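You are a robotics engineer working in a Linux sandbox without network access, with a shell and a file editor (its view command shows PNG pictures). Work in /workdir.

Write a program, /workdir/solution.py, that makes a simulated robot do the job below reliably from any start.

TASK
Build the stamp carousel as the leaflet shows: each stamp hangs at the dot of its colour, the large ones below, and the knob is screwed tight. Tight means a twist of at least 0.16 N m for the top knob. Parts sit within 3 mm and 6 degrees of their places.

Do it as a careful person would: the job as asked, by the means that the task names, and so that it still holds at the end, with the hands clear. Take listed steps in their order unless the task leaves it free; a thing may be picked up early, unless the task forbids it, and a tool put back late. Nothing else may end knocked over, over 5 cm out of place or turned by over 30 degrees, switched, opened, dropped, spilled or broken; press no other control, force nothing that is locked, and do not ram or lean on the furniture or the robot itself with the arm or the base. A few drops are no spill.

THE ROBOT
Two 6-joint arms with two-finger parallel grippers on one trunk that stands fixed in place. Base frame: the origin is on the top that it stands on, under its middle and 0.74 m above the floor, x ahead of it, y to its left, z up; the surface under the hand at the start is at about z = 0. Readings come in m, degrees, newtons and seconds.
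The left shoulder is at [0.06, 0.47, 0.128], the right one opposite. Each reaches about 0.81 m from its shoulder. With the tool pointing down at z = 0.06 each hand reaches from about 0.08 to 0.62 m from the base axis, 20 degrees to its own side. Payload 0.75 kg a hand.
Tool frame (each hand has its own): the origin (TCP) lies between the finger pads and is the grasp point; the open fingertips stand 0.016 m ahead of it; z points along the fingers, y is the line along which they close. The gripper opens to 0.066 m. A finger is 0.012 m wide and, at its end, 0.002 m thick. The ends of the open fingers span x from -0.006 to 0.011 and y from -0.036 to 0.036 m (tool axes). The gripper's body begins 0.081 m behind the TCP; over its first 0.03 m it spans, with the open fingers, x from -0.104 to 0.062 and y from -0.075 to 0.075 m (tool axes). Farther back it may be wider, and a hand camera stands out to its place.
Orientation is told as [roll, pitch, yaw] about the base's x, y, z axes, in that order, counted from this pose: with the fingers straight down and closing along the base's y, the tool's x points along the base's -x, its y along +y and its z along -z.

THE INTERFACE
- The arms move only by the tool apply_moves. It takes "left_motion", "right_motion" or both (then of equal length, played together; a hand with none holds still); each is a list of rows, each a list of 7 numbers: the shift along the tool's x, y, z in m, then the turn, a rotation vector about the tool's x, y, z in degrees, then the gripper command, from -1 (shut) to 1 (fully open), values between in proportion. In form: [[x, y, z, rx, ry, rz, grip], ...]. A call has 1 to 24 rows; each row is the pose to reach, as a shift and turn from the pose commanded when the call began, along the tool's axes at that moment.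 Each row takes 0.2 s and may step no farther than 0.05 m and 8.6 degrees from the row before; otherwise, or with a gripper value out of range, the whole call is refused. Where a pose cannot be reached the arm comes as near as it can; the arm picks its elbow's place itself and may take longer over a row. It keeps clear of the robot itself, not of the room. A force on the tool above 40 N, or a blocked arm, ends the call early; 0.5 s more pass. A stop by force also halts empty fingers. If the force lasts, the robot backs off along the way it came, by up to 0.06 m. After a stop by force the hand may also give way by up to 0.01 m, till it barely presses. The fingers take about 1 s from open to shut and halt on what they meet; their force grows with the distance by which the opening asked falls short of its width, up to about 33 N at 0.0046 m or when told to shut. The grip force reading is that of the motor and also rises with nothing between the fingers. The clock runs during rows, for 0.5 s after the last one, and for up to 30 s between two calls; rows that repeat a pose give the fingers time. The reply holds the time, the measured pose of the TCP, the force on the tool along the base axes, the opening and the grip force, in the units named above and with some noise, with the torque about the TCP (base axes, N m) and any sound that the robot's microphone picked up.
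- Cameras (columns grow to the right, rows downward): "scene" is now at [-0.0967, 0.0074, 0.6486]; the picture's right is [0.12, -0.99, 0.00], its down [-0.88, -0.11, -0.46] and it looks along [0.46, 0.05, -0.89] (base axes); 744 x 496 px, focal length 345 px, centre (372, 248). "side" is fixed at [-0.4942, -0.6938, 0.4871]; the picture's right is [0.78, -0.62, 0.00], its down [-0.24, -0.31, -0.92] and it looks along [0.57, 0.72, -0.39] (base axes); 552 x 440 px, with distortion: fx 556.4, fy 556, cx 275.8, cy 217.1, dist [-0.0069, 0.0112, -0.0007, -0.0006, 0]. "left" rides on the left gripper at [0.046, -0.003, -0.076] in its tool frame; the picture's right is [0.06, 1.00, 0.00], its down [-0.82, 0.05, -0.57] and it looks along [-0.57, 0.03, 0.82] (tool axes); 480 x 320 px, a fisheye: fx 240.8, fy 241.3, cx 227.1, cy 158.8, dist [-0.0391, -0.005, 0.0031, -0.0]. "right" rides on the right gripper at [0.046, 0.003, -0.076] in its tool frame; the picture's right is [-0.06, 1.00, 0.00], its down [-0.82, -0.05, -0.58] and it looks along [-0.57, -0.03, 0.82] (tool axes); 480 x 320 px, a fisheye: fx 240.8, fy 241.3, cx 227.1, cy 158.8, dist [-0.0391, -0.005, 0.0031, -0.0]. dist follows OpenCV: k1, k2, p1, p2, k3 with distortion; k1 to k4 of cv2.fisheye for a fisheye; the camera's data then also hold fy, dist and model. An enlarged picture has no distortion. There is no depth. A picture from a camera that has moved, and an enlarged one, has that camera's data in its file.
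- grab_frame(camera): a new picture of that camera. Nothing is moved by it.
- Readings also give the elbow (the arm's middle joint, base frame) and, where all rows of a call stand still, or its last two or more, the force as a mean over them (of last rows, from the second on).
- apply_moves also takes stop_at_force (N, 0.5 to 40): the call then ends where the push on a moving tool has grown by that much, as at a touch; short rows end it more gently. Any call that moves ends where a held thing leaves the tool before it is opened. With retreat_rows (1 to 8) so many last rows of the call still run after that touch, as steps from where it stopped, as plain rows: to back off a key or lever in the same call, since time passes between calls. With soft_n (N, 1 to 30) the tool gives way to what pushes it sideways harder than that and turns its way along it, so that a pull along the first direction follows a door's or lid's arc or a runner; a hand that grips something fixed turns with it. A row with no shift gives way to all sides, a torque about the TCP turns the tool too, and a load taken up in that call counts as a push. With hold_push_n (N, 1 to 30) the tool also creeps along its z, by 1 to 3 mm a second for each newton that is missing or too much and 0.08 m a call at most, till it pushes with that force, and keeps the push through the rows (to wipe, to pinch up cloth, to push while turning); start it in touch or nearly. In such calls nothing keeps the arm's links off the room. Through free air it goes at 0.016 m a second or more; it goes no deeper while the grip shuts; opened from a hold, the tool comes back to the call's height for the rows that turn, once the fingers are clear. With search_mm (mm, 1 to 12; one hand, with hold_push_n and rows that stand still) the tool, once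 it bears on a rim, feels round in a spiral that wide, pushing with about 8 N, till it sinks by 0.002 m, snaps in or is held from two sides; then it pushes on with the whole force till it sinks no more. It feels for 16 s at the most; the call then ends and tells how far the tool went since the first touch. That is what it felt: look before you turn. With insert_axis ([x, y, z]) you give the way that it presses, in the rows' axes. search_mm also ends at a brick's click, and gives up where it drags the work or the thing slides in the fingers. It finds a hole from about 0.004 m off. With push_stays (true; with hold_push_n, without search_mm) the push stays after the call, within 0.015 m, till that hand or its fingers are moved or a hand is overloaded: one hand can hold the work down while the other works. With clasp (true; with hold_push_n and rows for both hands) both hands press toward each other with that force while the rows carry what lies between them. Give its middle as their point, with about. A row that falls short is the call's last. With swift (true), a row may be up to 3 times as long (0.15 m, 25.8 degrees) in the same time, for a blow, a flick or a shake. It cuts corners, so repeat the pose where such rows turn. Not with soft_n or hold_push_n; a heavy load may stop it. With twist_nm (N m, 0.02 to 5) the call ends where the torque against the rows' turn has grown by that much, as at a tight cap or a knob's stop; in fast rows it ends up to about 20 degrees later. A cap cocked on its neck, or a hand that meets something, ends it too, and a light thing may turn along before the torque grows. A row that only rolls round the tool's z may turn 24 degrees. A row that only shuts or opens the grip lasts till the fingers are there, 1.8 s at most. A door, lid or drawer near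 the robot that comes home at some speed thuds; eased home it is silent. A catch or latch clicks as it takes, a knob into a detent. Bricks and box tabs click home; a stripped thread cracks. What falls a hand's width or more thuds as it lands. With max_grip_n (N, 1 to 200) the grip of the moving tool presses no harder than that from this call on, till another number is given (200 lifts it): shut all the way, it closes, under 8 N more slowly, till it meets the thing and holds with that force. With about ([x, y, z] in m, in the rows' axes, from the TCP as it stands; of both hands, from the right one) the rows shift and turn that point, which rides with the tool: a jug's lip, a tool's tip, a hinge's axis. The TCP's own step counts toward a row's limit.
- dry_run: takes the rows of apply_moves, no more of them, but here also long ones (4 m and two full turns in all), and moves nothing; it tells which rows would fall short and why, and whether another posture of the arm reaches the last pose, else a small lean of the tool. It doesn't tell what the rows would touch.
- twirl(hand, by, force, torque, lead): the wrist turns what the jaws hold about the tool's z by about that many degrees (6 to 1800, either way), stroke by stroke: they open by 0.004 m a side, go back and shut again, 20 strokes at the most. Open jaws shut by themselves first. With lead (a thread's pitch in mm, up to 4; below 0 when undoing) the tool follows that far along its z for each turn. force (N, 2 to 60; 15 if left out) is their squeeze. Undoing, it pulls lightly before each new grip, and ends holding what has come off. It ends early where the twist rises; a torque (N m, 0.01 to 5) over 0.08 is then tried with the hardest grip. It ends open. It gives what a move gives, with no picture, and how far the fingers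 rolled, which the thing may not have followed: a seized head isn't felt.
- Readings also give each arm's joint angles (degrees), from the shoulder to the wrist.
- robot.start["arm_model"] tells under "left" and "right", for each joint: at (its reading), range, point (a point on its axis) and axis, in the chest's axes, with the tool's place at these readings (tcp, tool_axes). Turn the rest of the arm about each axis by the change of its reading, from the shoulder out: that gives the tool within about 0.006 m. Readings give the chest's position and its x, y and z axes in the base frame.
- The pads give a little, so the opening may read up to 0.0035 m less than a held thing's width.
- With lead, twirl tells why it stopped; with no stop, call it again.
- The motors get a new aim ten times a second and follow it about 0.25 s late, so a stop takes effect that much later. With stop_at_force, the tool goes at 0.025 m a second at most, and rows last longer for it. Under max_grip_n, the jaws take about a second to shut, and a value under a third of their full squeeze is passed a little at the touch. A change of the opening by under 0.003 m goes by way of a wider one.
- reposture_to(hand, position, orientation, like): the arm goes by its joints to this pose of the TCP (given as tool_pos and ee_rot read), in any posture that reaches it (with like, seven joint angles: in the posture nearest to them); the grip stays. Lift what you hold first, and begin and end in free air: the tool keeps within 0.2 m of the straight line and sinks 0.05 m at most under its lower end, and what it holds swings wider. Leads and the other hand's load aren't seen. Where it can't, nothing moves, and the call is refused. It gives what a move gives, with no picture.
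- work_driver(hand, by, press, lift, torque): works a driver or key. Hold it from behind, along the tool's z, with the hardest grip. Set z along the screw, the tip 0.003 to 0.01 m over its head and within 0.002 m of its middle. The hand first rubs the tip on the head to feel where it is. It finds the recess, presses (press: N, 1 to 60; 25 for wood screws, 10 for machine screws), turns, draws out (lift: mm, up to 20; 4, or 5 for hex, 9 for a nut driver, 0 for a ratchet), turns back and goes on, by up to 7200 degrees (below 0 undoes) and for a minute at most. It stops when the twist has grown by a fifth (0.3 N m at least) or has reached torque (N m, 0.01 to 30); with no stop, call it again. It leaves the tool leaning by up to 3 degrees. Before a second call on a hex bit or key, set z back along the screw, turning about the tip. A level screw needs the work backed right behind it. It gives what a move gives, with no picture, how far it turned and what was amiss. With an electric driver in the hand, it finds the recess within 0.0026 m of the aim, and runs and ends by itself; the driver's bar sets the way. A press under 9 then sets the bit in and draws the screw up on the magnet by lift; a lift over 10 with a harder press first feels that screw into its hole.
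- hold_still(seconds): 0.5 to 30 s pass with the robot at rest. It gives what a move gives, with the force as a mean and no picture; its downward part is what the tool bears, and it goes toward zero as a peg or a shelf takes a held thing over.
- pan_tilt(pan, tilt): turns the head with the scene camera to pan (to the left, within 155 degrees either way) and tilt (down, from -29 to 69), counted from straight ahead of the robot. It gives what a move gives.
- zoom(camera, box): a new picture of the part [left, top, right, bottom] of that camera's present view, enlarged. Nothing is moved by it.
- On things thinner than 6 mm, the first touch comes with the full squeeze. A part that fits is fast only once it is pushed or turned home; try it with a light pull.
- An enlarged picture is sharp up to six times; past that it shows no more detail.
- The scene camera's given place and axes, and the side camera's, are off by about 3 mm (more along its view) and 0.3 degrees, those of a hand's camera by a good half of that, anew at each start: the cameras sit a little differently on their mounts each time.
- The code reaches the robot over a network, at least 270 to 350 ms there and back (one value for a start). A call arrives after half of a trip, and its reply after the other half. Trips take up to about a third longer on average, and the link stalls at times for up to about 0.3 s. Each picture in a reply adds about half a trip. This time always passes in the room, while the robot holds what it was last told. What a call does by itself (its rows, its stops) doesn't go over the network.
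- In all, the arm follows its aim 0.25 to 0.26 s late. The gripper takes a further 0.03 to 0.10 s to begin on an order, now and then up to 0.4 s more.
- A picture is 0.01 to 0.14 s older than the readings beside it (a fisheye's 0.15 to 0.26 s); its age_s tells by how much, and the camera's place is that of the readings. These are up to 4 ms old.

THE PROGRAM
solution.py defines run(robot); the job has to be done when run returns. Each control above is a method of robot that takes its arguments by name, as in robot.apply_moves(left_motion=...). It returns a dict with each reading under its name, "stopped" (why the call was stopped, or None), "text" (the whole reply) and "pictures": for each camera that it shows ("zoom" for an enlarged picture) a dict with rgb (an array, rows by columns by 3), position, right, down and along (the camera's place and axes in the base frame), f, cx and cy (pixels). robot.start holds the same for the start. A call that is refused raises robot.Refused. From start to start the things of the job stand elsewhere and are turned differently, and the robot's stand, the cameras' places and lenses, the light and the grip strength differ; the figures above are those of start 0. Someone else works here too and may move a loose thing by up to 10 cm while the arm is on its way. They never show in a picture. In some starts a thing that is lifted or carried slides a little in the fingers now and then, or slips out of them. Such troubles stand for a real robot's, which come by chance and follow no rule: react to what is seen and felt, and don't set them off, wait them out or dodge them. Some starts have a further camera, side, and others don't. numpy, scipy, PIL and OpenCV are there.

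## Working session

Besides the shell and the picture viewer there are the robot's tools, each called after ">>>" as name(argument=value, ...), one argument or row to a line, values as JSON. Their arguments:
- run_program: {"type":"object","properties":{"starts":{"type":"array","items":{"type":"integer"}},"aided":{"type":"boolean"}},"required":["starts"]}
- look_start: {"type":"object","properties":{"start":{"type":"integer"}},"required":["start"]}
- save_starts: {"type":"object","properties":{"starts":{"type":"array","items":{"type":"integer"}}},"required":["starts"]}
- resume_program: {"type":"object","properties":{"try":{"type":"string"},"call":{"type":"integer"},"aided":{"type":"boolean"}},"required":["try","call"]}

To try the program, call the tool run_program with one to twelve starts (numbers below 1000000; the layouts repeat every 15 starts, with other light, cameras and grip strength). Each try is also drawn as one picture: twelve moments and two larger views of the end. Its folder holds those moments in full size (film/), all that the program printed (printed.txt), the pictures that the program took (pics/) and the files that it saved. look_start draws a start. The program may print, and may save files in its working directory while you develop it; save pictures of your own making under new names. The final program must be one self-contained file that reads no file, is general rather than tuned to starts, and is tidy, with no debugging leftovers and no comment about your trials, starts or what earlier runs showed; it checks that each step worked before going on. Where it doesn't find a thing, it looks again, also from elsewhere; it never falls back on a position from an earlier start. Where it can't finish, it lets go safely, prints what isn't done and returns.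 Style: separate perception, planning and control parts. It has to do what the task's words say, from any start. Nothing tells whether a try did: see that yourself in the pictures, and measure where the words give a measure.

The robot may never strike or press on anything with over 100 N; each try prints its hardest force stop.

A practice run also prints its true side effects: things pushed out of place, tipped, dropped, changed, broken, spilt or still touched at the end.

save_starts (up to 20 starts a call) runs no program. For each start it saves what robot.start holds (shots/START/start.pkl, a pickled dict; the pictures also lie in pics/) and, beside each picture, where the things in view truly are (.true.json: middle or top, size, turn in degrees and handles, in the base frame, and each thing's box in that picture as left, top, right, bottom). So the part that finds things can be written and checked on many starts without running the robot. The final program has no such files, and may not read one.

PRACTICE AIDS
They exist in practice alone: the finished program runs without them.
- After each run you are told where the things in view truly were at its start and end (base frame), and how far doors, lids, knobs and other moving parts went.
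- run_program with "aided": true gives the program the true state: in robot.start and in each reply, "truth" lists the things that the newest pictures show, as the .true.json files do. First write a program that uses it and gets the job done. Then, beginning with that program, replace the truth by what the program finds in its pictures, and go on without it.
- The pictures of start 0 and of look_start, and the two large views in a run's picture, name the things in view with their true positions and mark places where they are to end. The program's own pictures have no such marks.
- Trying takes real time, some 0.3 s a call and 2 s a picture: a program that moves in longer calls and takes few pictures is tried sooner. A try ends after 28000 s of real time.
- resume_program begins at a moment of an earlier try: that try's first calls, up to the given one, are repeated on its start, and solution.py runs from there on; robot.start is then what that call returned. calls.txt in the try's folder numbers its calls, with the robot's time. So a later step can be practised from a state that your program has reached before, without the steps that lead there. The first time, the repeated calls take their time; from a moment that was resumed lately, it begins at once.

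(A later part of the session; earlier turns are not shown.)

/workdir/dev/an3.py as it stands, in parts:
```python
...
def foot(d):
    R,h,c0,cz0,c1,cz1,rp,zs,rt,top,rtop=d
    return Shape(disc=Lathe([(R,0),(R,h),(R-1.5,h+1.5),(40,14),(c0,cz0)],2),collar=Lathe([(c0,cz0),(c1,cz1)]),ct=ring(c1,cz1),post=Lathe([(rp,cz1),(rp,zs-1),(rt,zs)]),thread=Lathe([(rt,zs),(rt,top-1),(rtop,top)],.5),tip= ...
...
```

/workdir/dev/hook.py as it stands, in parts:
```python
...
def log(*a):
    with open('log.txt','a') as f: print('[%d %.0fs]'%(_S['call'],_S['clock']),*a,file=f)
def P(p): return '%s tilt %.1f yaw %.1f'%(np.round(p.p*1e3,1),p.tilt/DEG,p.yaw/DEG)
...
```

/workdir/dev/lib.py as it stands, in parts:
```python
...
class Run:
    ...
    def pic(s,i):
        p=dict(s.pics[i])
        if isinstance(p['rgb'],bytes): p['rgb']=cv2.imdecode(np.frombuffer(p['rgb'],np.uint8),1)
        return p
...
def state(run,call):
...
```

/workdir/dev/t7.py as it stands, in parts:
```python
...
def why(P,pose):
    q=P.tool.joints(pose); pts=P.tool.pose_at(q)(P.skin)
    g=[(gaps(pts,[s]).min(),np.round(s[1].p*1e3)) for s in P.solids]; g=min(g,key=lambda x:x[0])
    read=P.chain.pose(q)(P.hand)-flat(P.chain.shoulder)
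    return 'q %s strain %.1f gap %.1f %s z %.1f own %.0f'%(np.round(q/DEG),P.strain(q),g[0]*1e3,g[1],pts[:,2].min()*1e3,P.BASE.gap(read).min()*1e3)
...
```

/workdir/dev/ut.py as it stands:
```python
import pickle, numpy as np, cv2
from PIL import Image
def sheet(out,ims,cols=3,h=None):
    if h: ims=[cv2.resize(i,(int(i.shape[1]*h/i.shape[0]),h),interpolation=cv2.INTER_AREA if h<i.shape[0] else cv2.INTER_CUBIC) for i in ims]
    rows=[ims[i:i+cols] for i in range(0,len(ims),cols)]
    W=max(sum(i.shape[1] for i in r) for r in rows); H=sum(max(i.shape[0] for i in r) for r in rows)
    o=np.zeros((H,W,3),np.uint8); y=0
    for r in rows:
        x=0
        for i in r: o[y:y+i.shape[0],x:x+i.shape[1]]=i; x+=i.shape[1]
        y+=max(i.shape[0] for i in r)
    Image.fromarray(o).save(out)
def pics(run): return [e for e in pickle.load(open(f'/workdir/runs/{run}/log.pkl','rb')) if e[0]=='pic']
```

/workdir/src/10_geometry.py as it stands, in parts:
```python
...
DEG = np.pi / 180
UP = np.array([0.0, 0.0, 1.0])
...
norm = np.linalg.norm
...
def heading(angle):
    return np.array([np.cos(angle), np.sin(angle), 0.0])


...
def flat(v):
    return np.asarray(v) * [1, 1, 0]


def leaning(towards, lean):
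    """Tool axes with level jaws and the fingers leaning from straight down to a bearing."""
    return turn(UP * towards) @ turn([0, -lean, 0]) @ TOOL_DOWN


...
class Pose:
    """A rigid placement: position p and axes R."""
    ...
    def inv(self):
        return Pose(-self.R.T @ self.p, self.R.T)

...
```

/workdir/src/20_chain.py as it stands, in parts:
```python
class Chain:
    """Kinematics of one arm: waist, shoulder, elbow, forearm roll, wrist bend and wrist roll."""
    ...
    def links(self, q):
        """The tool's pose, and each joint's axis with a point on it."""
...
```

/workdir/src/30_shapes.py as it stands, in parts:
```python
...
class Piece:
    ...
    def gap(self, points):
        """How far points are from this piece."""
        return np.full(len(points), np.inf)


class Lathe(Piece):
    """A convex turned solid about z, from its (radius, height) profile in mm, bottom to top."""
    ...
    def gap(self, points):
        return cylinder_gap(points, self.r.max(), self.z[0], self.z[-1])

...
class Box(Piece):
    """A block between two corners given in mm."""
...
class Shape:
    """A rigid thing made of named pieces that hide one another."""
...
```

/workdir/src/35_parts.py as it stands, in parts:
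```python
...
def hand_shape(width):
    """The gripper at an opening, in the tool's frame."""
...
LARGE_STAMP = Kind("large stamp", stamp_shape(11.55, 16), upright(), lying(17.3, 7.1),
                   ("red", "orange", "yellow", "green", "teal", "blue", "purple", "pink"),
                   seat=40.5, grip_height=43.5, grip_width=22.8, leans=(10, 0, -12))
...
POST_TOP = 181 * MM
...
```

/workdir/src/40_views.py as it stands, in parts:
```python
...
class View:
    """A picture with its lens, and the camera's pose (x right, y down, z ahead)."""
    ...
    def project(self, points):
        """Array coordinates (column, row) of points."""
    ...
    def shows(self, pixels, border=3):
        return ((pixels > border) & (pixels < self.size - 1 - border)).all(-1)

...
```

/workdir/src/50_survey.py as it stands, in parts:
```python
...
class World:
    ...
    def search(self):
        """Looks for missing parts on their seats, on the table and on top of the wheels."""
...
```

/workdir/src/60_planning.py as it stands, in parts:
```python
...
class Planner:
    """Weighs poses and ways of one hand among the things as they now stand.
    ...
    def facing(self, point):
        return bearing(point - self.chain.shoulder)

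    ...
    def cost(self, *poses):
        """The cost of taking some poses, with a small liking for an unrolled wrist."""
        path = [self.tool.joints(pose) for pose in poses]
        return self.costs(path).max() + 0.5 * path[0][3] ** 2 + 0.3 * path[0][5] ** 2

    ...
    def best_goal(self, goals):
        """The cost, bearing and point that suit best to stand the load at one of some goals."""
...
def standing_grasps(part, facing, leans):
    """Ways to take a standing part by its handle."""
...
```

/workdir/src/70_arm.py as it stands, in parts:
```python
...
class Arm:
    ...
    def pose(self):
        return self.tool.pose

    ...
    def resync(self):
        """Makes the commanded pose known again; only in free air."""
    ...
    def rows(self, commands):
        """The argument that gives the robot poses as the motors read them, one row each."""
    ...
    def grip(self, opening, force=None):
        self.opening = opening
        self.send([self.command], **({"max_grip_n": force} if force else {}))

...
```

View /workdir/pics/a.png

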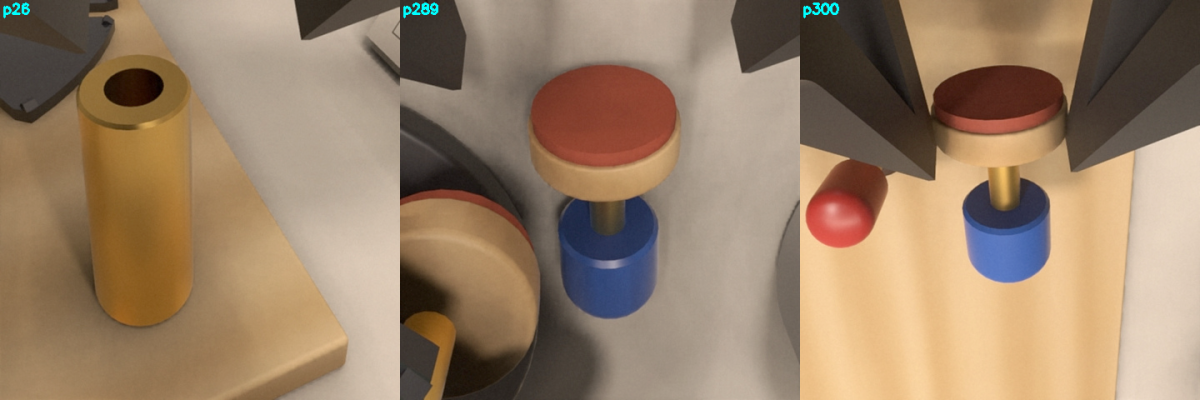

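```bash
cd /workdir/dev; cat > t13.py <<'E'
from lib import *
def seg(a,b,p):
    t=np.clip((p-a)@(b-a)/norm(b-a)**2,0,1); return np.round((p-(a+t*(b-a)))*1e3),round(t,2)
for n in ('019_start31','019_start35','019_start38','019_start30','019_start33'):
    r=Run(n); j=state(r,[e[1] for e in r.other if e[0]=='state'][-1]); w=j.world; top=w.foot.pose(UP*POST_TOP); out=[]
    for m in r.moves:
        c,hand,q=m[0],m[1],m[4]; t=w.tools[hand]; P=t.chain.links(q+t.offsets)[2]
        d,tt=seg(P[2],P[3],top)
        if norm(d)<75: out.append((c,hand,d,float(tt)))
    print(n,t.chain.hand,t.chain.fore,*out,sep='\n   ')
E
python3 t13.py; grep -h "leant" ../runs/01[4-9]*/log.txt | cut -c1-120 | head -20; ./lg 019_start38 355 470 | grep -E "==|SETB|>>|--|found|travel" | cut -c1-230 | head -30
```

```text
019_start31
   0.19973217066862314
   0.299971031934752
   (27, 'right', array([-34., -10., -58.]), 0.87)
   (28, 'right', array([-32., -10., -56.]), 0.87)
   (29, 'right', array([-32., -10., -56.]), 0.87)
   (276, 'left', array([ -8.,   1., -36.]), 0.65)
   (278, 'left', array([-10.,   4., -24.]), 0.7)
   (279, 'left', array([-10.,   3., -24.]), 0.7)
   (280, 'left', array([-10.,   3., -25.]), 0.7)
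   (281, 'left', array([-11.,   9., -47.]), 0.78)
019_start35
   0.1997241597804332
   0.300022665810435
   (28, 'right', array([-24.,  -9., -69.]), 0.84)
   (29, 'right', array([-25., -10., -68.]), 0.85)
   (30, 'right', array([-25., -10., -67.]), 0.85)
   (31, 'right', array([-25.,  -9., -67.]), 0.85)
   (32, 'right', array([-25.,  -9., -65.]), 0.85)
   (33, 'right', array([-18., -11., -65.]), 0.85)
   (46, 'right', array([-27.,  -8., -54.]), 0.83)
   (47, 'right', array([-27.,  -7., -54.]), 0.83)
   (48, 'right', array([-27.,  -7., -55.]), 0.83)
   (49, 'right', array([-27.,  -7., -56.]), 0.83)
   (50, 'right', array([-29.,  -7., -59.]), 0.83)
019_start38
   0.19973289663948698
   0.29998276617165864
   (27, 'right', array([-10., -14., -60.]), 0.96)
   (28, 'right', array([-10., -14., -60.]), 0.96)
   (29, 'right', array([ -9., -14., -59.]), 0.96)
   (30, 'right', array([ -9., -15., -59.]), 0.96)
   (31, 'right', array([ -7., -15., -56.]), 0.96)
   (32, 'right', array([-16., -12., -56.]), 0.96)
   (33, 'right', array([ -6., -15., -72.]), 0.94)
   (43, 'right', array([ -5., -15., -69.]), 0.94)
   (45, 'right', array([ -5., -13., -46.]), 0.93)
   (46, 'right', array([ -6., -13., -46.]), 0.93)
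   (47, 'right', array([ -6., -13., -47.]), 0.93)
   (48, 'right', array([ -7., -13., -47.]), 0.93)
   (49, 'right', array([ -7., -13., -47.]), 0.93)
   (50, 'right', array([ -8., -14., -62.]), 0.94)
019_start30
   0.19973209556803834
   0.299991366542439
   (28, 'right', array([-17., -14., -63.]), 0.78)
   (29, 'right', array([-17., -14., -61.]), 0.78)
   (46, 'right', array([-17., -23., -69.]), 0.99)
   (48, 'right', array([-18., -17., -42.]), 0.96)
   (49, 'right', array([-18., -16., -41.]), 0.96)
   (50, 'right', array([-18., -16., -42.]), 0.96)
   (51, 'right', array([-19., -20., -58.]), 0.98)
019_start33
   0.19975627649713537
   0.2999686316933822
[278 460s]   >> apply_moves the left forearm leant on something, up to 15 N
[279 463s]   >> apply_moves the left forearm leant on something, up to 28 N
[280 464s]   >> apply_moves the left forearm leant on something, up to 32 N
[281 466s]   >> apply_moves the left forearm leant on something, up to 29 N
[356 568s] == thread long sleeve
[359 568s]   found white small stamp fit 429 0.89 [  16.6 -356.5    4.4] tilt 0.3 yaw 0.0 err [ 7.7 -3.6 -4.1] true tilt 0
[359 568s]   found blue small stamp fit 432 0.84 [  69.8 -294.3   13.4] tilt 92.6 yaw 91.0 no truth
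[359 568s]   found red small stamp fit 431 0.83 [  57.5 -236.9   13.1] tilt 92.6 yaw 82.5 err [ 8.  -3.1 -5.1] true tilt 92
[374 568s]   -- take left long sleeve 
[376 680s]     travel left [154. 148.  92.] miss [ 1.2 -0.8 -0.1] q [-75. -12. 136.   3.  28.  -0.] F [2.0, -1.5, 3.0] w 34.7
[383 690s]     travel left [178.  19. 258.] miss [-0.2  0.1 -1. ] q [-77.   3.  86.   3.  63.   0.] F [-0.9, 9.2, -5.0] w 18.5 load [178.4  17.2 202.2] tilt 0.1 yaw -1.3 err [4.4 0.1 0.
[402 714s]     travel left [287. 364. 180.] miss [ 1.5 -1.8  0.7] q [-27. -19. 119.   3.  80.   0.] F [6.0, -3.6, 2.5] w 35.0
[403 714s] == thread small wheel
[405 714s]   -- take right small wheel 
[408 727s]     travel right [ 40. 169.  63.] miss [-5.9  1.1 -2.2] q [92. 52. 41. -0. 69.  3.] F [-0.7, 21.7, -0.5] w 34.5
[417 740s]     travel right [178.  16. 227.] miss [1.  0.8 0.2] q [76. 14. 74. -0. 74.  3.] F [2.6, 13.0, 2.2] w 18.1 load [179.2  17.8 203.3] tilt 0.3 yaw 50.9 err [ 5.4  1.8 -0.7] tru
[436 762s]     travel right [ 287. -364.  180.] miss [ 1.1  1.3 -0.5] q [ 25. -20. 120.  -0.  82.   3.] F [5.5, 3.1, 2.3] w 34.7
[437 762s] == hang_next small wheel
[438 762s]   -- take right white small stamp 
[440 769s]   >> apply_moves right hand out of reach, approached as far as the arm can: row 15 (row 15: the arm would meet the robot's body; short by 0.008 m and 0.0 degrees)
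[441 770s] SETBACK the right arm falls short (row 15: the arm would meet the robot's body; short by 0.008 m and 0.0 degrees)
[441 770s] == recover
[443 775s]     travel right [ 287. -364.  180.] miss [-1.1 -2.9 -3.4] q [ 24. -21. 121.  -1.  82.   3.] F [-4.7, -1.1, -3.3] w 31.7
[446 776s] == hang_next small wheel
[447 776s]   -- take right white small stamp 
[448 776s]   >> dry_run right hand would fall short: row 15 (row 15: the arm would meet the robot's body; short by 0.009 m and 0.0 degrees; no clear posture reaches the last pose from h
[449 776s]   >> dry_run right hand would fall short: row 16 (row 16: the arm would meet the robot's body; short by 0.009 m and 0.0 degrees; no clear posture reaches the last pose from h
[450 776s]   >> dry_run right hand would fall short: row 18 (row 18: the arm would meet the robot's body; short by 0.012 m and 0.0 degrees; no clear posture reaches the last pose from h
[451 776s]   >> dry_run right hand would fall short: row 20 (row 20: the arm would meet the robot's body; short by 0.015 m and 0.0 degrees; no clear posture reaches the last pose from h
[452 776s]   >> dry_run right hand would fall short: row 20 (row 20: the arm would meet the robot's body; short by 0.015 m and 0.0 degrees; no clear posture reaches the last pose from h
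[452 776s] SETBACK the right arm finds no way
[452 776s] == recover
[454 776s] == hang_next small wheel
[455 776s]   -- take right white small stamp 
```

```bash
cd /workdir/dev; ./lg 019_start38 456 500 | grep -E "==|SETB|found" | cut -c1-170 | head -14; cat > t14.py <<'E'
from lib import *
from t7 import why
r=Run('019_start38'); cs=[e[1] for e in r.other if e[0]=='state']; print(cs[-22:])
j=state(r,437); w=j.world; part=w.small_wheel.stamps[0]; t=w.tools['right']; print(part.pose.p,t.offsets/DEG)
for b in state(r,cs[-1]).world.tools['right'].barred: 
    read=t.chain.pose(b)(hand_shape(.032).skin)-flat(t.chain.shoulder); g=Planner.BASE.gap(read); print('barred',np.round(b/DEG),np.round(t.chain.pose(b).p*1e3),'own %.0f'%(g.min()*1e3),np.round(read[g.argmin()]*1e3))
P=Planner(w,'right',.032,ignoring=[part,*w.tools.values()],margin=.008)
for lean in (10,0,-12,-25,-35):
    G=sorted(((P.cost(g.pose,g.poised)+g.dislike,i,g) for i,g in enumerate(standing_grasps(part,P.facing(part.handle),(lean,)))))[:1]
    for c,i,g in G:
        L=Planner(w,'right',.032,part,g.pose.inv()@part.pose,list(w.tools.values()))
        print(lean,'%.1f'%c,why(P,g.pose),'|',why(P,g.poised),'on %.1f'%L.best_goal(j.handler.spots)[0])
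E
python3 t14.py
```

```text
[460 776s] SETBACK the right arm finds no way
[460 776s] == recover
[462 776s] == hang_next small wheel
[468 776s] SETBACK the right arm finds no way
[468 776s] == recover
[470 776s] == hang_next small wheel
[476 776s] SETBACK the right arm finds no way
[476 776s] == recover
[478 776s] == hang_next small wheel
[479 776s] SETBACK there is no way to take the white small stamp
[479 776s] == recover
[482 776s]   found white small stamp fit 836 0.89 [  16.6 -356.2    4.5] tilt 0.3 yaw 0.0 err [ 7.7 -3.2 -4.1] true tilt 0
[498 776s] == hang_next small wheel
[499 776s] SETBACK there is no way to take the white small stamp
[452, 454, 460, 462, 468, 470, 476, 478, 479, 498, 499, 518, 519, 538, 539, 558, 559, 578, 579, 598, 599, 599]
[ 0.02 -0.36  0.  ] [ 0.31  0.59 -0.27  0.52 -2.08 -3.11]
barred [110. -31. 147.  -0.  77.   3.] [  19. -355.   90.] own 5 [-22. 107.  77.]
barred [115. -31. 147.  -3.  77.  -7.] [  17. -354.   92.] own 4 [-53.  94.  78.]
barred [115. -31. 147.  -3.  77.  -7.] [  17. -354.   92.] own 4 [-53.  94.  78.]
barred [115. -31. 147.  -3.  77.  -7.] [  17. -354.   92.] own 4 [-53.  94.  78.]
barred [115. -31. 147.  -3.  77.  -7.] [  17. -354.   92.] own 4 [-53.  94.  78.]
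barred [115. -31. 147.  -3.  77.  -7.] [  17. -354.   92.] own 4 [-53.  94.  78.]
barred [110. -19. 141.  -0.  84.   3.] [  18. -352.   91.] own 7 [-22. 108.  81.]
barred [110. -19. 141.  -0.  84.   3.] [  18. -352.   91.] own 7 [-22. 108.  81.]
barred [110. -19. 141.  -0.  84.   3.] [  18. -352.   91.] own 7 [-22. 108.  81.]
barred [110. -19. 141.  -0.  84.   3.] [  18. -352.   91.] own 7 [-22. 108.  81.]
barred [110. -19. 141.  -0.  84.   3.] [  18. -352.   91.] own 7 [-22. 108.  81.]
barred [117. -19. 142.  -4.  83.  -4.] [  16. -352.   91.] own 3 [-53.  93.  81.]
barred [117. -19. 142.  -4.  83.  -4.] [  16. -352.   91.] own 3 [-53.  93.  81.]
barred [117. -19. 142.  -4.  83.  -4.] [  16. -352.   91.] own 3 [-53.  93.  81.]
barred [117. -19. 142.  -4.  83.  -4.] [  16. -352.   91.] own 3 [-53.  93.  81.]
barred [117. -19. 142.  -4.  83.  -4.] [  16. -352.   91.] own 3 [-53.  93.  81.]
barred [104. -19. 142.   3.  83.  10.] [  19. -352.   91.] own 2 [-19. 104.  81.]
barred [104. -19. 142.   3.  83.  10.] [  19. -352.   91.] own 2 [-19. 104.  81.]
barred [104. -19. 142.   3.  83.  10.] [  19. -352.   91.] own 2 [-19. 104.  81.]
barred [104. -19. 142.   3.  83.  10.] [  19. -352.   91.] own 2 [-19. 104.  81.]
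barred [104. -19. 142.   3.  83.  10.] [  19. -352.   91.] own 2 [-19. 104.  81.]
10 36.4 q [ 101.  -32.  154.    6.   68. -145.] strain 0.0 gap 37.6 [  70. -294.   13.] z 41.1 own -16 | q [ 101.  -36.  150.    6.   76. -144.] strain 0.0 gap 40.0 [0. 0. 0.] z 71.1 own -10 on 0.0
0 38.0 q [112. -39. 157.  -0.  64. -41.] strain 0.0 gap 40.0 [0. 0. 0.] z 42.4 own -17 | q [112. -43. 152.  -0.  72. -41.] strain 0.0 gap 40.0 [0. 0. 0.] z 72.4 own -8 on 0.0
-12 6.2 q [110. -26. 151.  -0.  69.   3.] strain 0.0 gap 38.0 [  70. -294.   13.] z 40.5 own -0 | q [110. -31. 147.  -0.  77.   3.] strain 0.0 gap 40.0 [0. 0. 0.] z 70.5 own 4 on 0.0
-25 2.9 q [110. -14. 145.  -0.  76.   3.] strain 0.0 gap 37.4 [  70. -294.   13.] z 38.9 own 4 | q [110. -19. 142.  -0.  83.   3.] strain 0.0 gap 40.0 [0. 0. 0.] z 68.9 own 4 on 0.0
-35 2.7 q [110.  -5. 140.  -0.  81.   3.] strain 0.0 gap 36.4 [  70. -294.   13.] z 38.0 own 5 | q [110. -10. 138.  -0.  88.   3.] strain 0.0 gap 40.0 [0. 0. 0.] z 68.0 own 4 on 0.0
```

```bash
cd /workdir; cat > dev/e10.py <<'E'


def experiment(job):
    for hand,sg in (('right',1),('left',-1)):
        A=job.handler.arms[hand]; A.resync(); sh=flat(A.chain.shoulder); A.grip(.032)
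        skin=hand_shape(.032).skin
        for b in ((80,112) if sg>0 else (112,)):
          for yaw,lean in ((0,10),(0,0),(0,-12),(0,-25),(45,-12),(90,0),(135,10),(135,25),(165,0),(165,10),(165,20),(165,30)):
            out=[]
            for z in ((.0515,.0815,.12) if sg>0 else (.031,.061)):
                f=sg*b*DEG; ds=np.r_[.2,np.arange(.18,.094,-.004)]
                R=leaning(f+yaw*DEG,lean*DEG)
                poses=[Pose(sh+.25*heading(f)+UP*.15,leaning(f+yaw*DEG/2,0))]+[Pose(sh+d*heading(f)+UP*z-R@LARGE_STAMP.pad,R) for d in ds]
                t=A.robot._r.dry_run(**A.rows(poses))['text']
                m=re.search(r"\(row (\d+): ([^;]*)",t)
                if m:
                    k=int(m[1])-1; pts=poses[k](skin)-sh; g=Planner.BASE.gap(pts)
                    out.append('d %.0f own %.0f z %.0f %s'%(ds[k-1]*1e3,g.min()*1e3,pts[g.argmin(),2]*1e3,m[2][-10:]))
                else: out.append('ok')
            log(hand,b,yaw,lean,' | '.join(out))
E
./mk dev/e10.py
```

```text
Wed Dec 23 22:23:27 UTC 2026
```

>>> run_program(
  starts=[38],
  aided=true,
)

```text
start 38: the program ran to its end; ended at 37 s after 100 calls; force stops 0; side effects: none; picture: runs/020_start38/film.png
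truly, at the start (base frame, m): carousel foot middle [0.173, 0.015, 0.09], turned -81.0 degrees; short sleeve middle [0.213, 0.153, 0.032], turned -85.0 degrees; large wheel middle [0.146, 0.274, 0.018], turned -60.0 degrees; large stamp middle [0.128, -0.205, 0.035], turned -84.0 degrees; large stamp middle [0.004, -0.275, 0.035], turned -84.0 degrees; large stamp middle [0.074, -0.327, 0.035], turned -84.0 degrees; large stamp middle [0.187, -0.14, 0.035], turned -84.0 degrees; large stamp middle [0.057, -0.153, 0.035], turned -84.0 degrees; large stamp middle [0.198, -0.257, 0.035], turned -84.0 degrees; large stamp middle [-0.002, -0.217, 0.035], turned -84.0 degrees; large stamp middle [0.133, -0.263, 0.035], turned -84.0 degrees; long sleeve middle [0.152, 0.146, 0.037], turned -85.0 degrees; small wheel middle [0.037, 0.17, 0.018], turned -60.0 degrees; small stamp middle [0.01, -0.334, 0.035], turned -84.0 degrees; small stamp middle [0.063, -0.211, 0.035], turned -84.0 degrees; small stamp middle [-0.007, -0.159, 0.035], turned -84.0 degrees
truly, at the end (base frame, m): carousel foot middle [0.173, 0.015, 0.09], turned -81.0 degrees; short sleeve middle [0.213, 0.153, 0.032], turned -85.0 degrees; large wheel middle [0.146, 0.274, 0.018], turned -60.0 degrees; large stamp middle [0.128, -0.205, 0.035], turned -84.0 degrees; large stamp middle [0.004, -0.275, 0.035], turned -84.0 degrees; large stamp middle [0.074, -0.327, 0.035], turned -84.0 degrees; large stamp middle [0.187, -0.14, 0.035], turned -84.0 degrees; large stamp middle [0.057, -0.153, 0.035], turned -84.0 degrees; large stamp middle [0.198, -0.257, 0.035], turned -84.0 degrees; large stamp middle [-0.002, -0.217, 0.035], turned -84.0 degrees; large stamp middle [0.133, -0.263, 0.035], turned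 -84.0 degrees; long sleeve middle [0.152, 0.146, 0.037], turned -85.0 degrees; small wheel middle [0.037, 0.17, 0.018], turned -60.0 degrees; small stamp middle [0.01, -0.334, 0.035], turned -84.0 degrees; small stamp middle [0.063, -0.211, 0.035], turned -84.0 degrees; small stamp middle [-0.007, -0.159, 0.035], turned -84.0 degrees
```

```bash
cd /workdir; cat runs/020_start38/log.txt | cut -c1-170
```

```text
[2 2s]     grip (0.032,) 0.0 F [0.8, -0.4, 1.3] w 32.0
[2 2s] right 80 0 10 d 124 own -25 z 120 bot's body | d 112 own -13 z 163 bot's body | ok
[2 2s] right 80 0 0 d 116 own -18 z 132 bot's body | d 112 own -9 z 162 bot's body | ok
[2 2s] right 80 0 -12 d 112 own -6 z 143 bot's body | d 112 own 1 z 78 bot's body | ok
[2 2s] right 80 0 -25 d 112 own 0 z 50 bot's body | d 112 own 0 z 80 bot's body | ok
[2 2s] right 80 45 -12 d 132 own -1 z 81 bot's body | d 120 own -4 z 78 bot's body | ok
[2 2s] right 80 90 0 d 140 own -12 z 134 bot's body | d 124 own -13 z 164 bot's body | ok
[2 2s] right 80 135 10 d 128 own -5 z 70 bot's body | d 116 own -7 z 77 bot's body | ok
[2 2s] right 80 135 25 d 124 own -4 z 72 bot's body | d 112 own -6 z 79 bot's body | ok
[2 2s] right 80 165 0 d 128 own -9 z 171 bot's body | d 108 own -6 z 76 bot's body | ok
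[2 2s] right 80 165 10 d 120 own -8 z 172 bot's body | d 108 own -7 z 77 bot's body | ok
[2 2s] right 80 165 20 d 112 own -4 z 72 bot's body | d 108 own -6 z 79 bot's body | ok
[2 2s] right 80 165 30 d 108 own -8 z 50 bot's body | d 108 own -5 z 80 bot's body | ok
[2 2s] right 112 0 10 d 128 own -21 z 120 bot's body | d 120 own -13 z 163 bot's body | ok
[2 2s] right 112 0 0 d 124 own -12 z 132 bot's body | d 116 own -5 z 174 bot's body | ok
[2 2s] right 112 0 -12 d 116 own -2 z 143 bot's body | d 116 own 5 z 78 bot's body | ok
[2 2s] right 112 0 -25 d 120 own 8 z 50 bot's body | d 120 own 8 z 80 bot's body | ok
[2 2s] right 112 45 -12 d 136 own 3 z 81 bot's body | d 132 own 6 z 89 bot's body | ok
[2 2s] right 112 90 0 d 148 own -4 z 134 bot's body | d 132 own -5 z 164 bot's body | ok
[2 2s] right 112 135 10 d 140 own 3 z 82 bot's body | d 132 own 5 z 89 bot's body | ok
[2 2s] right 112 135 25 d 132 own 2 z 84 bot's body | d 128 own 4 z 79 bot's body | ok
[2 2s] right 112 165 0 d 96 own 119 z 222  shoulder) | d 96 own 119 z 222  shoulder) | d 96 own 119 z 222  shoulder)
[2 2s] right 112 165 10 d 96 own 119 z 222  shoulder) | d 96 own 119 z 222  shoulder) | d 96 own 119 z 222  shoulder)
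[2 2s] right 112 165 20 d 96 own 119 z 222  shoulder) | d 96 own 119 z 222  shoulder) | d 96 own 119 z 222  shoulder)
[2 2s] right 112 165 30 d 96 own 119 z 222  shoulder) | d 96 own 119 z 222  shoulder) | d 96 own 119 z 222  shoulder)
[4 29s]     grip (0.032,) 0.0 F [-0.3, -0.5, -1.0] w 32.0
[4 29s] left 112 0 10 d 144 own -12 z 137 bot's body | d 124 own -20 z 130 bot's body
[4 29s] left 112 0 0 d 132 own -4 z 136 bot's body | d 120 own -8 z 142 bot's body
[4 29s] left 112 0 -12 d 116 own -2 z 122 bot's body | d 116 own 2 z 152 bot's body
[4 29s] left 112 0 -25 d 116 own 4 z 29 bot's body | d 116 own 4 z 59 bot's body
[4 29s] left 112 45 -12 d 144 own 6 z 83 bot's body | d 132 own 2 z 80 bot's body
[4 29s] left 112 90 0 d 152 own 0 z 142 bot's body | d 140 own -6 z 144 bot's body
[4 29s] left 112 135 10 d 148 own 2 z 84 bot's body | d 140 own 7 z 91 bot's body
[4 29s] left 112 135 25 d 136 own 3 z 87 bot's body | d 132 own 4 z 82 bot's body
[4 29s] left 112 165 0 d 140 own -14 z 164 bot's body | d 128 own -13 z 167 bot's body
[4 29s] left 112 165 10 d 132 own -13 z 167 bot's body | d 124 own 1 z 179 bot's body
[4 29s] left 112 165 20 d 120 own -9 z 167 bot's body | d 120 own 4 z 81 bot's body
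[4 29s] left 112 165 30 d 120 own 4 z 29 bot's body | d 120 own 4 z 59 bot's body
[4 29s] == end
[4 29s] cpu 1.17870615
```

```bash
cd /workdir/dev; cat > t15.py <<'E'
from lib import *
B=Shape(plinth=Box((-103,-103,0),(103,103,88)),shoulder=Lathe([(74,88),(74,152)]),motors=Lathe([(59,152),(59,180)]))
seen=set()
for d in sorted(glob.glob('/workdir/runs/01[3-79]_*'))[::-1]:
    s=d.split('start')[1]
    if s in seen or d.endswith('017_start18'): continue
    try: r=Run(d.split('/')[-1])
    except Exception as e: continue
    best=None; ch=Chain(r.start,'right')
    for m in r.moves:
        if m[1]!='right' or 'max_grip_n' not in r.calls[m[0]][1]: continue
        read=ch.pose(m[4]); pad=read(LARGE_STAMP.pad)
        T=[np.array(t['centre']) for t in r.calls[m[0]][2].get('truth') or [] if 'stamp' in t['name']]
        if not T: continue
        t=min(T,key=lambda t:norm((t-pad)[:2]))
        if norm((t-pad)[:2])<.025 and (best is None or t[1]<best[0][1]): best=(t,(pad-t-UP*.017)*1e3,B.gap(read(hand_shape(.036).skin)-flat(ch.shoulder)).min()*1e3,180-read.tilt/DEG)
    if best: seen.add(s); print(s,np.round(best[0][:2]*1e3),np.round(best[1]),'own %.0f lean %.0f'%best[2:],end=' ;  ' if len(seen)%2 else '\n')
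E
python3 t15.py
```

```text
40 [  93. -340.] [ 11. -10.  -1.] own 0 lean 15 ;  39 [  77. -348.] [-2.  4. -1.] own 8 lean 11
38 [  74. -327.] [ 8. -9.  1.] own 17 lean 14 ;  36 [  85. -344.] [ 3. -1.  0.] own 5 lean 12
34 [  58. -330.] [-2. -1. -2.] own 24 lean 12 ;  33 [  18. -324.] [-1.  3. -0.] own 18 lean 1
31 [  71. -339.] [ 3.  7. -0.] own 22 lean 11 ;  30 [  14. -349.] [-1. -3. -2.] own -5 lean 12
32 [  17. -337.] [-10.   2.  -2.] own 10 lean 10 ;  29 [  15. -345.] [-4. -5. -0.] own -3 lean 12
28 [  83. -342.] [-16.  13.  -2.] own 20 lean 9 ;  24 [  77. -348.] [-3.  2. -1.] own 6 lean 12
16 [   4. -280.] [-2.  7.  1.] own 36 lean 11 ;  27 [  19. -346.] [-0.  6. -2.] own -1 lean 2
26 [  64. -329.] [  9. -11.  -2.] own 1 lean 3 ;  25 [  27. -342.] [17. -7.  2.] own 4 lean 15
23 [  10. -334.] [11. -6.  0.] own 3 lean 2 ;  22 [  18. -325.] [-1.  7. -0.] own 3 lean 12
21 [  85. -344.] [ 3. -1.  1.] own -6 lean 1 ;  20 [  87. -328.] [-0. -8. -1.] own -10 lean 9
19 [  59. -330.] [-2.  1. -0.] own -8 lean 10 ;  17 [  17. -338.] [-10.   4.  -1.] own -8 lean 12
9 [  78. -348.] [-3.  0. -0.] own 4 lean 12 ;  2 [  17. -338.] [-10.   4.  -1.] own -8 lean 12
0 [  13. -349.] [ 0. -4. -2.] own -10 lean 1 ;  
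```

```bash
cd /workdir/dev; for s in 36 40; do grep -A14 -m1 "slipped out of the left" ../runs/019_start$s/log.txt | grep -E "found" | cut -c1-170;  grep -B7 -m1 -E "SETBACK.*(wheel|long sleeve) is not" ../runs/019_start$s/log.txt | cut -c1-170; done; ./lg 019_start34 346 362 | grep -v route; cat > t16.py <<'E'
from lib import *
I=[]
for n,nm in (('35','large wheel'),('37','large wheel'),('36','small wheel'),('40','long sleeve')):
    r=Run('019_start'+n); L=open(r.dir+'/log.txt').read(); c=int(re.search(r'\[(\d+) \d+s\] SETBACK the %s slipped'%nm,L)[1])
    for k in sorted(x for x in r.kw if x>c+2):
        T=[t for t in r.calls[k][2].get('truth') or [] if t['name']==nm]; v=View(r.pic(k))
        if T and v.shows(v.project(T[0]['centre']),110):
            u,w=v.project(T[0]['centre']).astype(int); print(n,c,k,T[0]); I.append(v.rgb[max(w-160,0):w+160,max(u-160,0):u+160]); break
sheet('/workdir/pics/a.png',I,4,380)
E
python3 t16.py
```

```text
[308 480s]   found small wheel fit 431 0.60 [ 20.3 147.9   5.9] tilt 0.9 yaw 43.0 err [-4.7  2.9 -7.1] true tilt 10
[310 480s]   -- take left small wheel 
[310 480s]     route [[287.0, 364.0, 180.0], [20.0, 149.0, 61.0]] worst [0.0, 0.0, 0.0] 0.3s
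[312 494s]     travel left [ 20. 149.  61.] miss [-0.3 -0.1  0.5] q [-98.  -8. 135.   1.  30.  -2.] F [-0.1, 0.0, 2.7] w 34.2
[313 494s]       fit 459 left SMALL_WHEEL 1 share 0.32 n 138 [-1.3 -1.5  8.5] [2.1 0.2 0.3] chi 7 0.1s
[313 494s]       fit 460 left SMALL_WHEEL 1 share 0.35 n 152 [-1.7 -4.1  5.9] [ 1.6  0.2 -2. ] chi 5 0.2s
[313 494s]     UNSEEN small wheel left
[313 494s]   LOSE small wheel [ 20.3 147.9   5.9] tilt 0.9 yaw 43.0 err [-4.7  2.9 -7.1] true tilt 10
[313 494s] SETBACK the small wheel is not where it was
[287 427s]   found long sleeve fit 396 0.60 [  93.  -140.8   13.9] tilt 90.0 yaw -176.4 no truth
[314 503s]   -- take left long sleeve 
[314 503s]     route [[384.0, 573.0, 100.0], [455.0, 575.0, 47.0]] worst [0.0, 0.0, 0.0] 0.3s
[316 509s]     travel left [455. 575.  47.] miss [  6.4 -16.9   6. ] q [ 23.  40.  73. -24. 104. -34.] F [-8.3, -8.5, 3.7] w 35.0
[317 509s]       fit 590 left LONG_SLEEVE 1 share 0.14 n 13 [-13.1   7.5   5.4] [ 0.4 -0.   0.8] chi 33 0.1s
[317 509s]       fit 591 left LONG_SLEEVE 1 share 0.16 n 23 [-26.2  -0.2   9.4] [ 0.4 -0.1  0.4] chi 22 0.1s
[317 509s]     UNSEEN long sleeve left
[317 509s]   LOSE long sleeve [414.2 509.1  14. ] tilt 89.8 yaw 57.8 no truth
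[317 509s] SETBACK the long sleeve is not where it was
[346 526s]       fit 506 scene FOOT 1 share 0.81 n 109 [ 0.1  0.  -0.3] [-0. -0.  0.] chi 0 0.1s
[346 526s]       fit 507 scene FOOT 1 share 0.81 n 109 [ 0.1  0.  -0.3] [-0. -0.  0.] chi 0 0.1s
[346 526s]     seen foot scene [149.7  22.8   0.3] tilt 0.1 yaw -0.0 err [ 0.6 -1.   0.8] true tilt 0
[346 526s]       fit 523 scene LARGE_WHEEL 1 share 0.94 n 418 [-0.3 -0.1  0.8] [ 0.  0. -0.] chi 0 0.1s
[346 526s]     seen large wheel scene [149.5  22.9  70.7] tilt 0.2 yaw -34.3 err [ 0.5 -1.2  0.7] true tilt 0
[347 526s]     stock kn:524 0.91/98 whsm:525 0.90/133 resm:526 0.88/115 yesm:527 0.91/109 grsm:528 0.91/148 blsm:529 0.91/127
[349 526s]   found small wheel fit 530 0.68 [ 72.2 130.5   4.9] tilt 1.6 yaw 65.5 err [ 1.2  0.4 -2.1] true tilt 8
[349 526s] == thread small wheel
[350 526s]       fit 533 scene FOOT 1 share 0.80 n 108 [ 0.1  0.  -0.2] [-0. -0.  0.] chi 0 0.2s
[350 526s]       fit 534 scene FOOT 1 share 0.80 n 108 [ 0.1  0.  -0.2] [-0. -0.  0.] chi 0 0.1s
[350 526s]     seen foot scene [149.7  22.8   0.3] tilt 0.1 yaw -0.0 err [ 0.6 -1.1  0.8] true tilt 0
[350 526s]       fit 550 scene LARGE_WHEEL 1 share 0.94 n 416 [-0.3 -0.1  0.8] [ 0.   0.  -0.1] chi 0 0.2s
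[350 526s]     seen large wheel scene [149.5  22.9  70.7] tilt 0.2 yaw -34.3 err [ 0.5 -1.2  0.7] true tilt 0
[351 526s]     stock kn:551 0.94/101 smwh:552 0.80/355 whsm:553 0.91/135 resm:554 0.89/116 yesm:555 0.92/110 grsm:556 0.90/146 blsm:557 0.89/124
[351 526s]   -- take left small wheel 
[353 540s]     travel left [ 72. 131.  60.] miss [-1.1 -0.1  0.1] q [-87.  -5. 132.  -2.  34.   0.] F [1.1, -1.2, 3.5] w 35.0
[354 540s]       fit 558 left SMALL_WHEEL 1 share 0.85 n 360 [-0.7  0.2  1.8] [5.5 0.5 0.9] chi 13 0.1s
[354 540s]       fit 559 left SMALL_WHEEL 1 share 0.84 n 361 [-0.7  0.2  1.8] [5.4 0.5 0.8] chi 13 0.2s
[354 540s]     seen small wheel left [ 71.7 130.7   6.7] tilt 6.4 yaw 66.1 err [ 0.8 -0.3 -0.3] true tilt 8
[355 543s]     glide miss [-1.2  1.4 -0.2] F [-0.4, 7.7, 0.5] w 35.0
[356 544s]     settle 1 [ 0.9  0.6 -0.2] trim [-0.05 -0.02  0.04 -0.04 -0.06 -0.08]
[357 545s]     grip (0, 25) 23.2 F [-0.7, 2.5, -0.1] w 18.1
[358 547s]     glide miss [ 0.3  0.7 -1.6] F [0.3, 0.6, -6.7] w 18.9 load [ 72.7 131.5  27.1] tilt 6.5 yaw 66.2 err [-1.2  0.5 10.1] true tilt 3
[359 547s]       fit 560 scene FOOT 1 share 0.78 n 105 [-0.  -0.  -0.1] [-0. -0. -0.] chi 0 0.2s
[359 547s]       fit 561 scene FOOT 1 share 0.78 n 105 [-0.  -0.  -0.2] [-0. -0. -0.] chi 0 0.1s
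[359 547s]     seen foot scene [149.6  22.8   0.3] tilt 0.1 yaw -0.0 err [ 0.5 -1.1  0.8] true tilt 0
[361 550s]   >> apply_moves stopped in row 1 (left hand): the held thing left the tool; the commanded pose is now the measured one
[361 550s]   LOSE small wheel [ 72.5 131.3  31. ] tilt 6.4 yaw 66.2 no truth
[362 552s] SETBACK the small wheel slipped out of the left hand
[362 552s] == recover
35 98 102 {'name': 'large wheel', 'centre': [0.214, 0.189, 0.044], 'size': [0.163, 0.163, 0.02], 'yaw': -61.0, 'tilt': 25, 'foot_top_z': [-0.004, 0.093]}
37 70 73 {'name': 'large wheel', 'centre': [0.191, 0.099, 0.029], 'size': [0.163, 0.163, 0.02], 'yaw': 55.0, 'tilt': 155, 'foot_top_z': [-0.014, 0.073]}
36 302 306 {'name': 'small wheel', 'centre': [0.025, 0.145, 0.023], 'size': [0.1, 0.1, 0.02], 'yaw': -83.0, 'tilt': 10, 'foot_top_z': [0.003, 0.043]}
40 280 283 {'name': 'long sleeve', 'centre': [0.146, 0.092, 0.032], 'size': [0.02, 0.02, 0.058], 'yaw': -101.0, 'tilt': 28, 'foot_top_z': [0.001, 0.063]}
```

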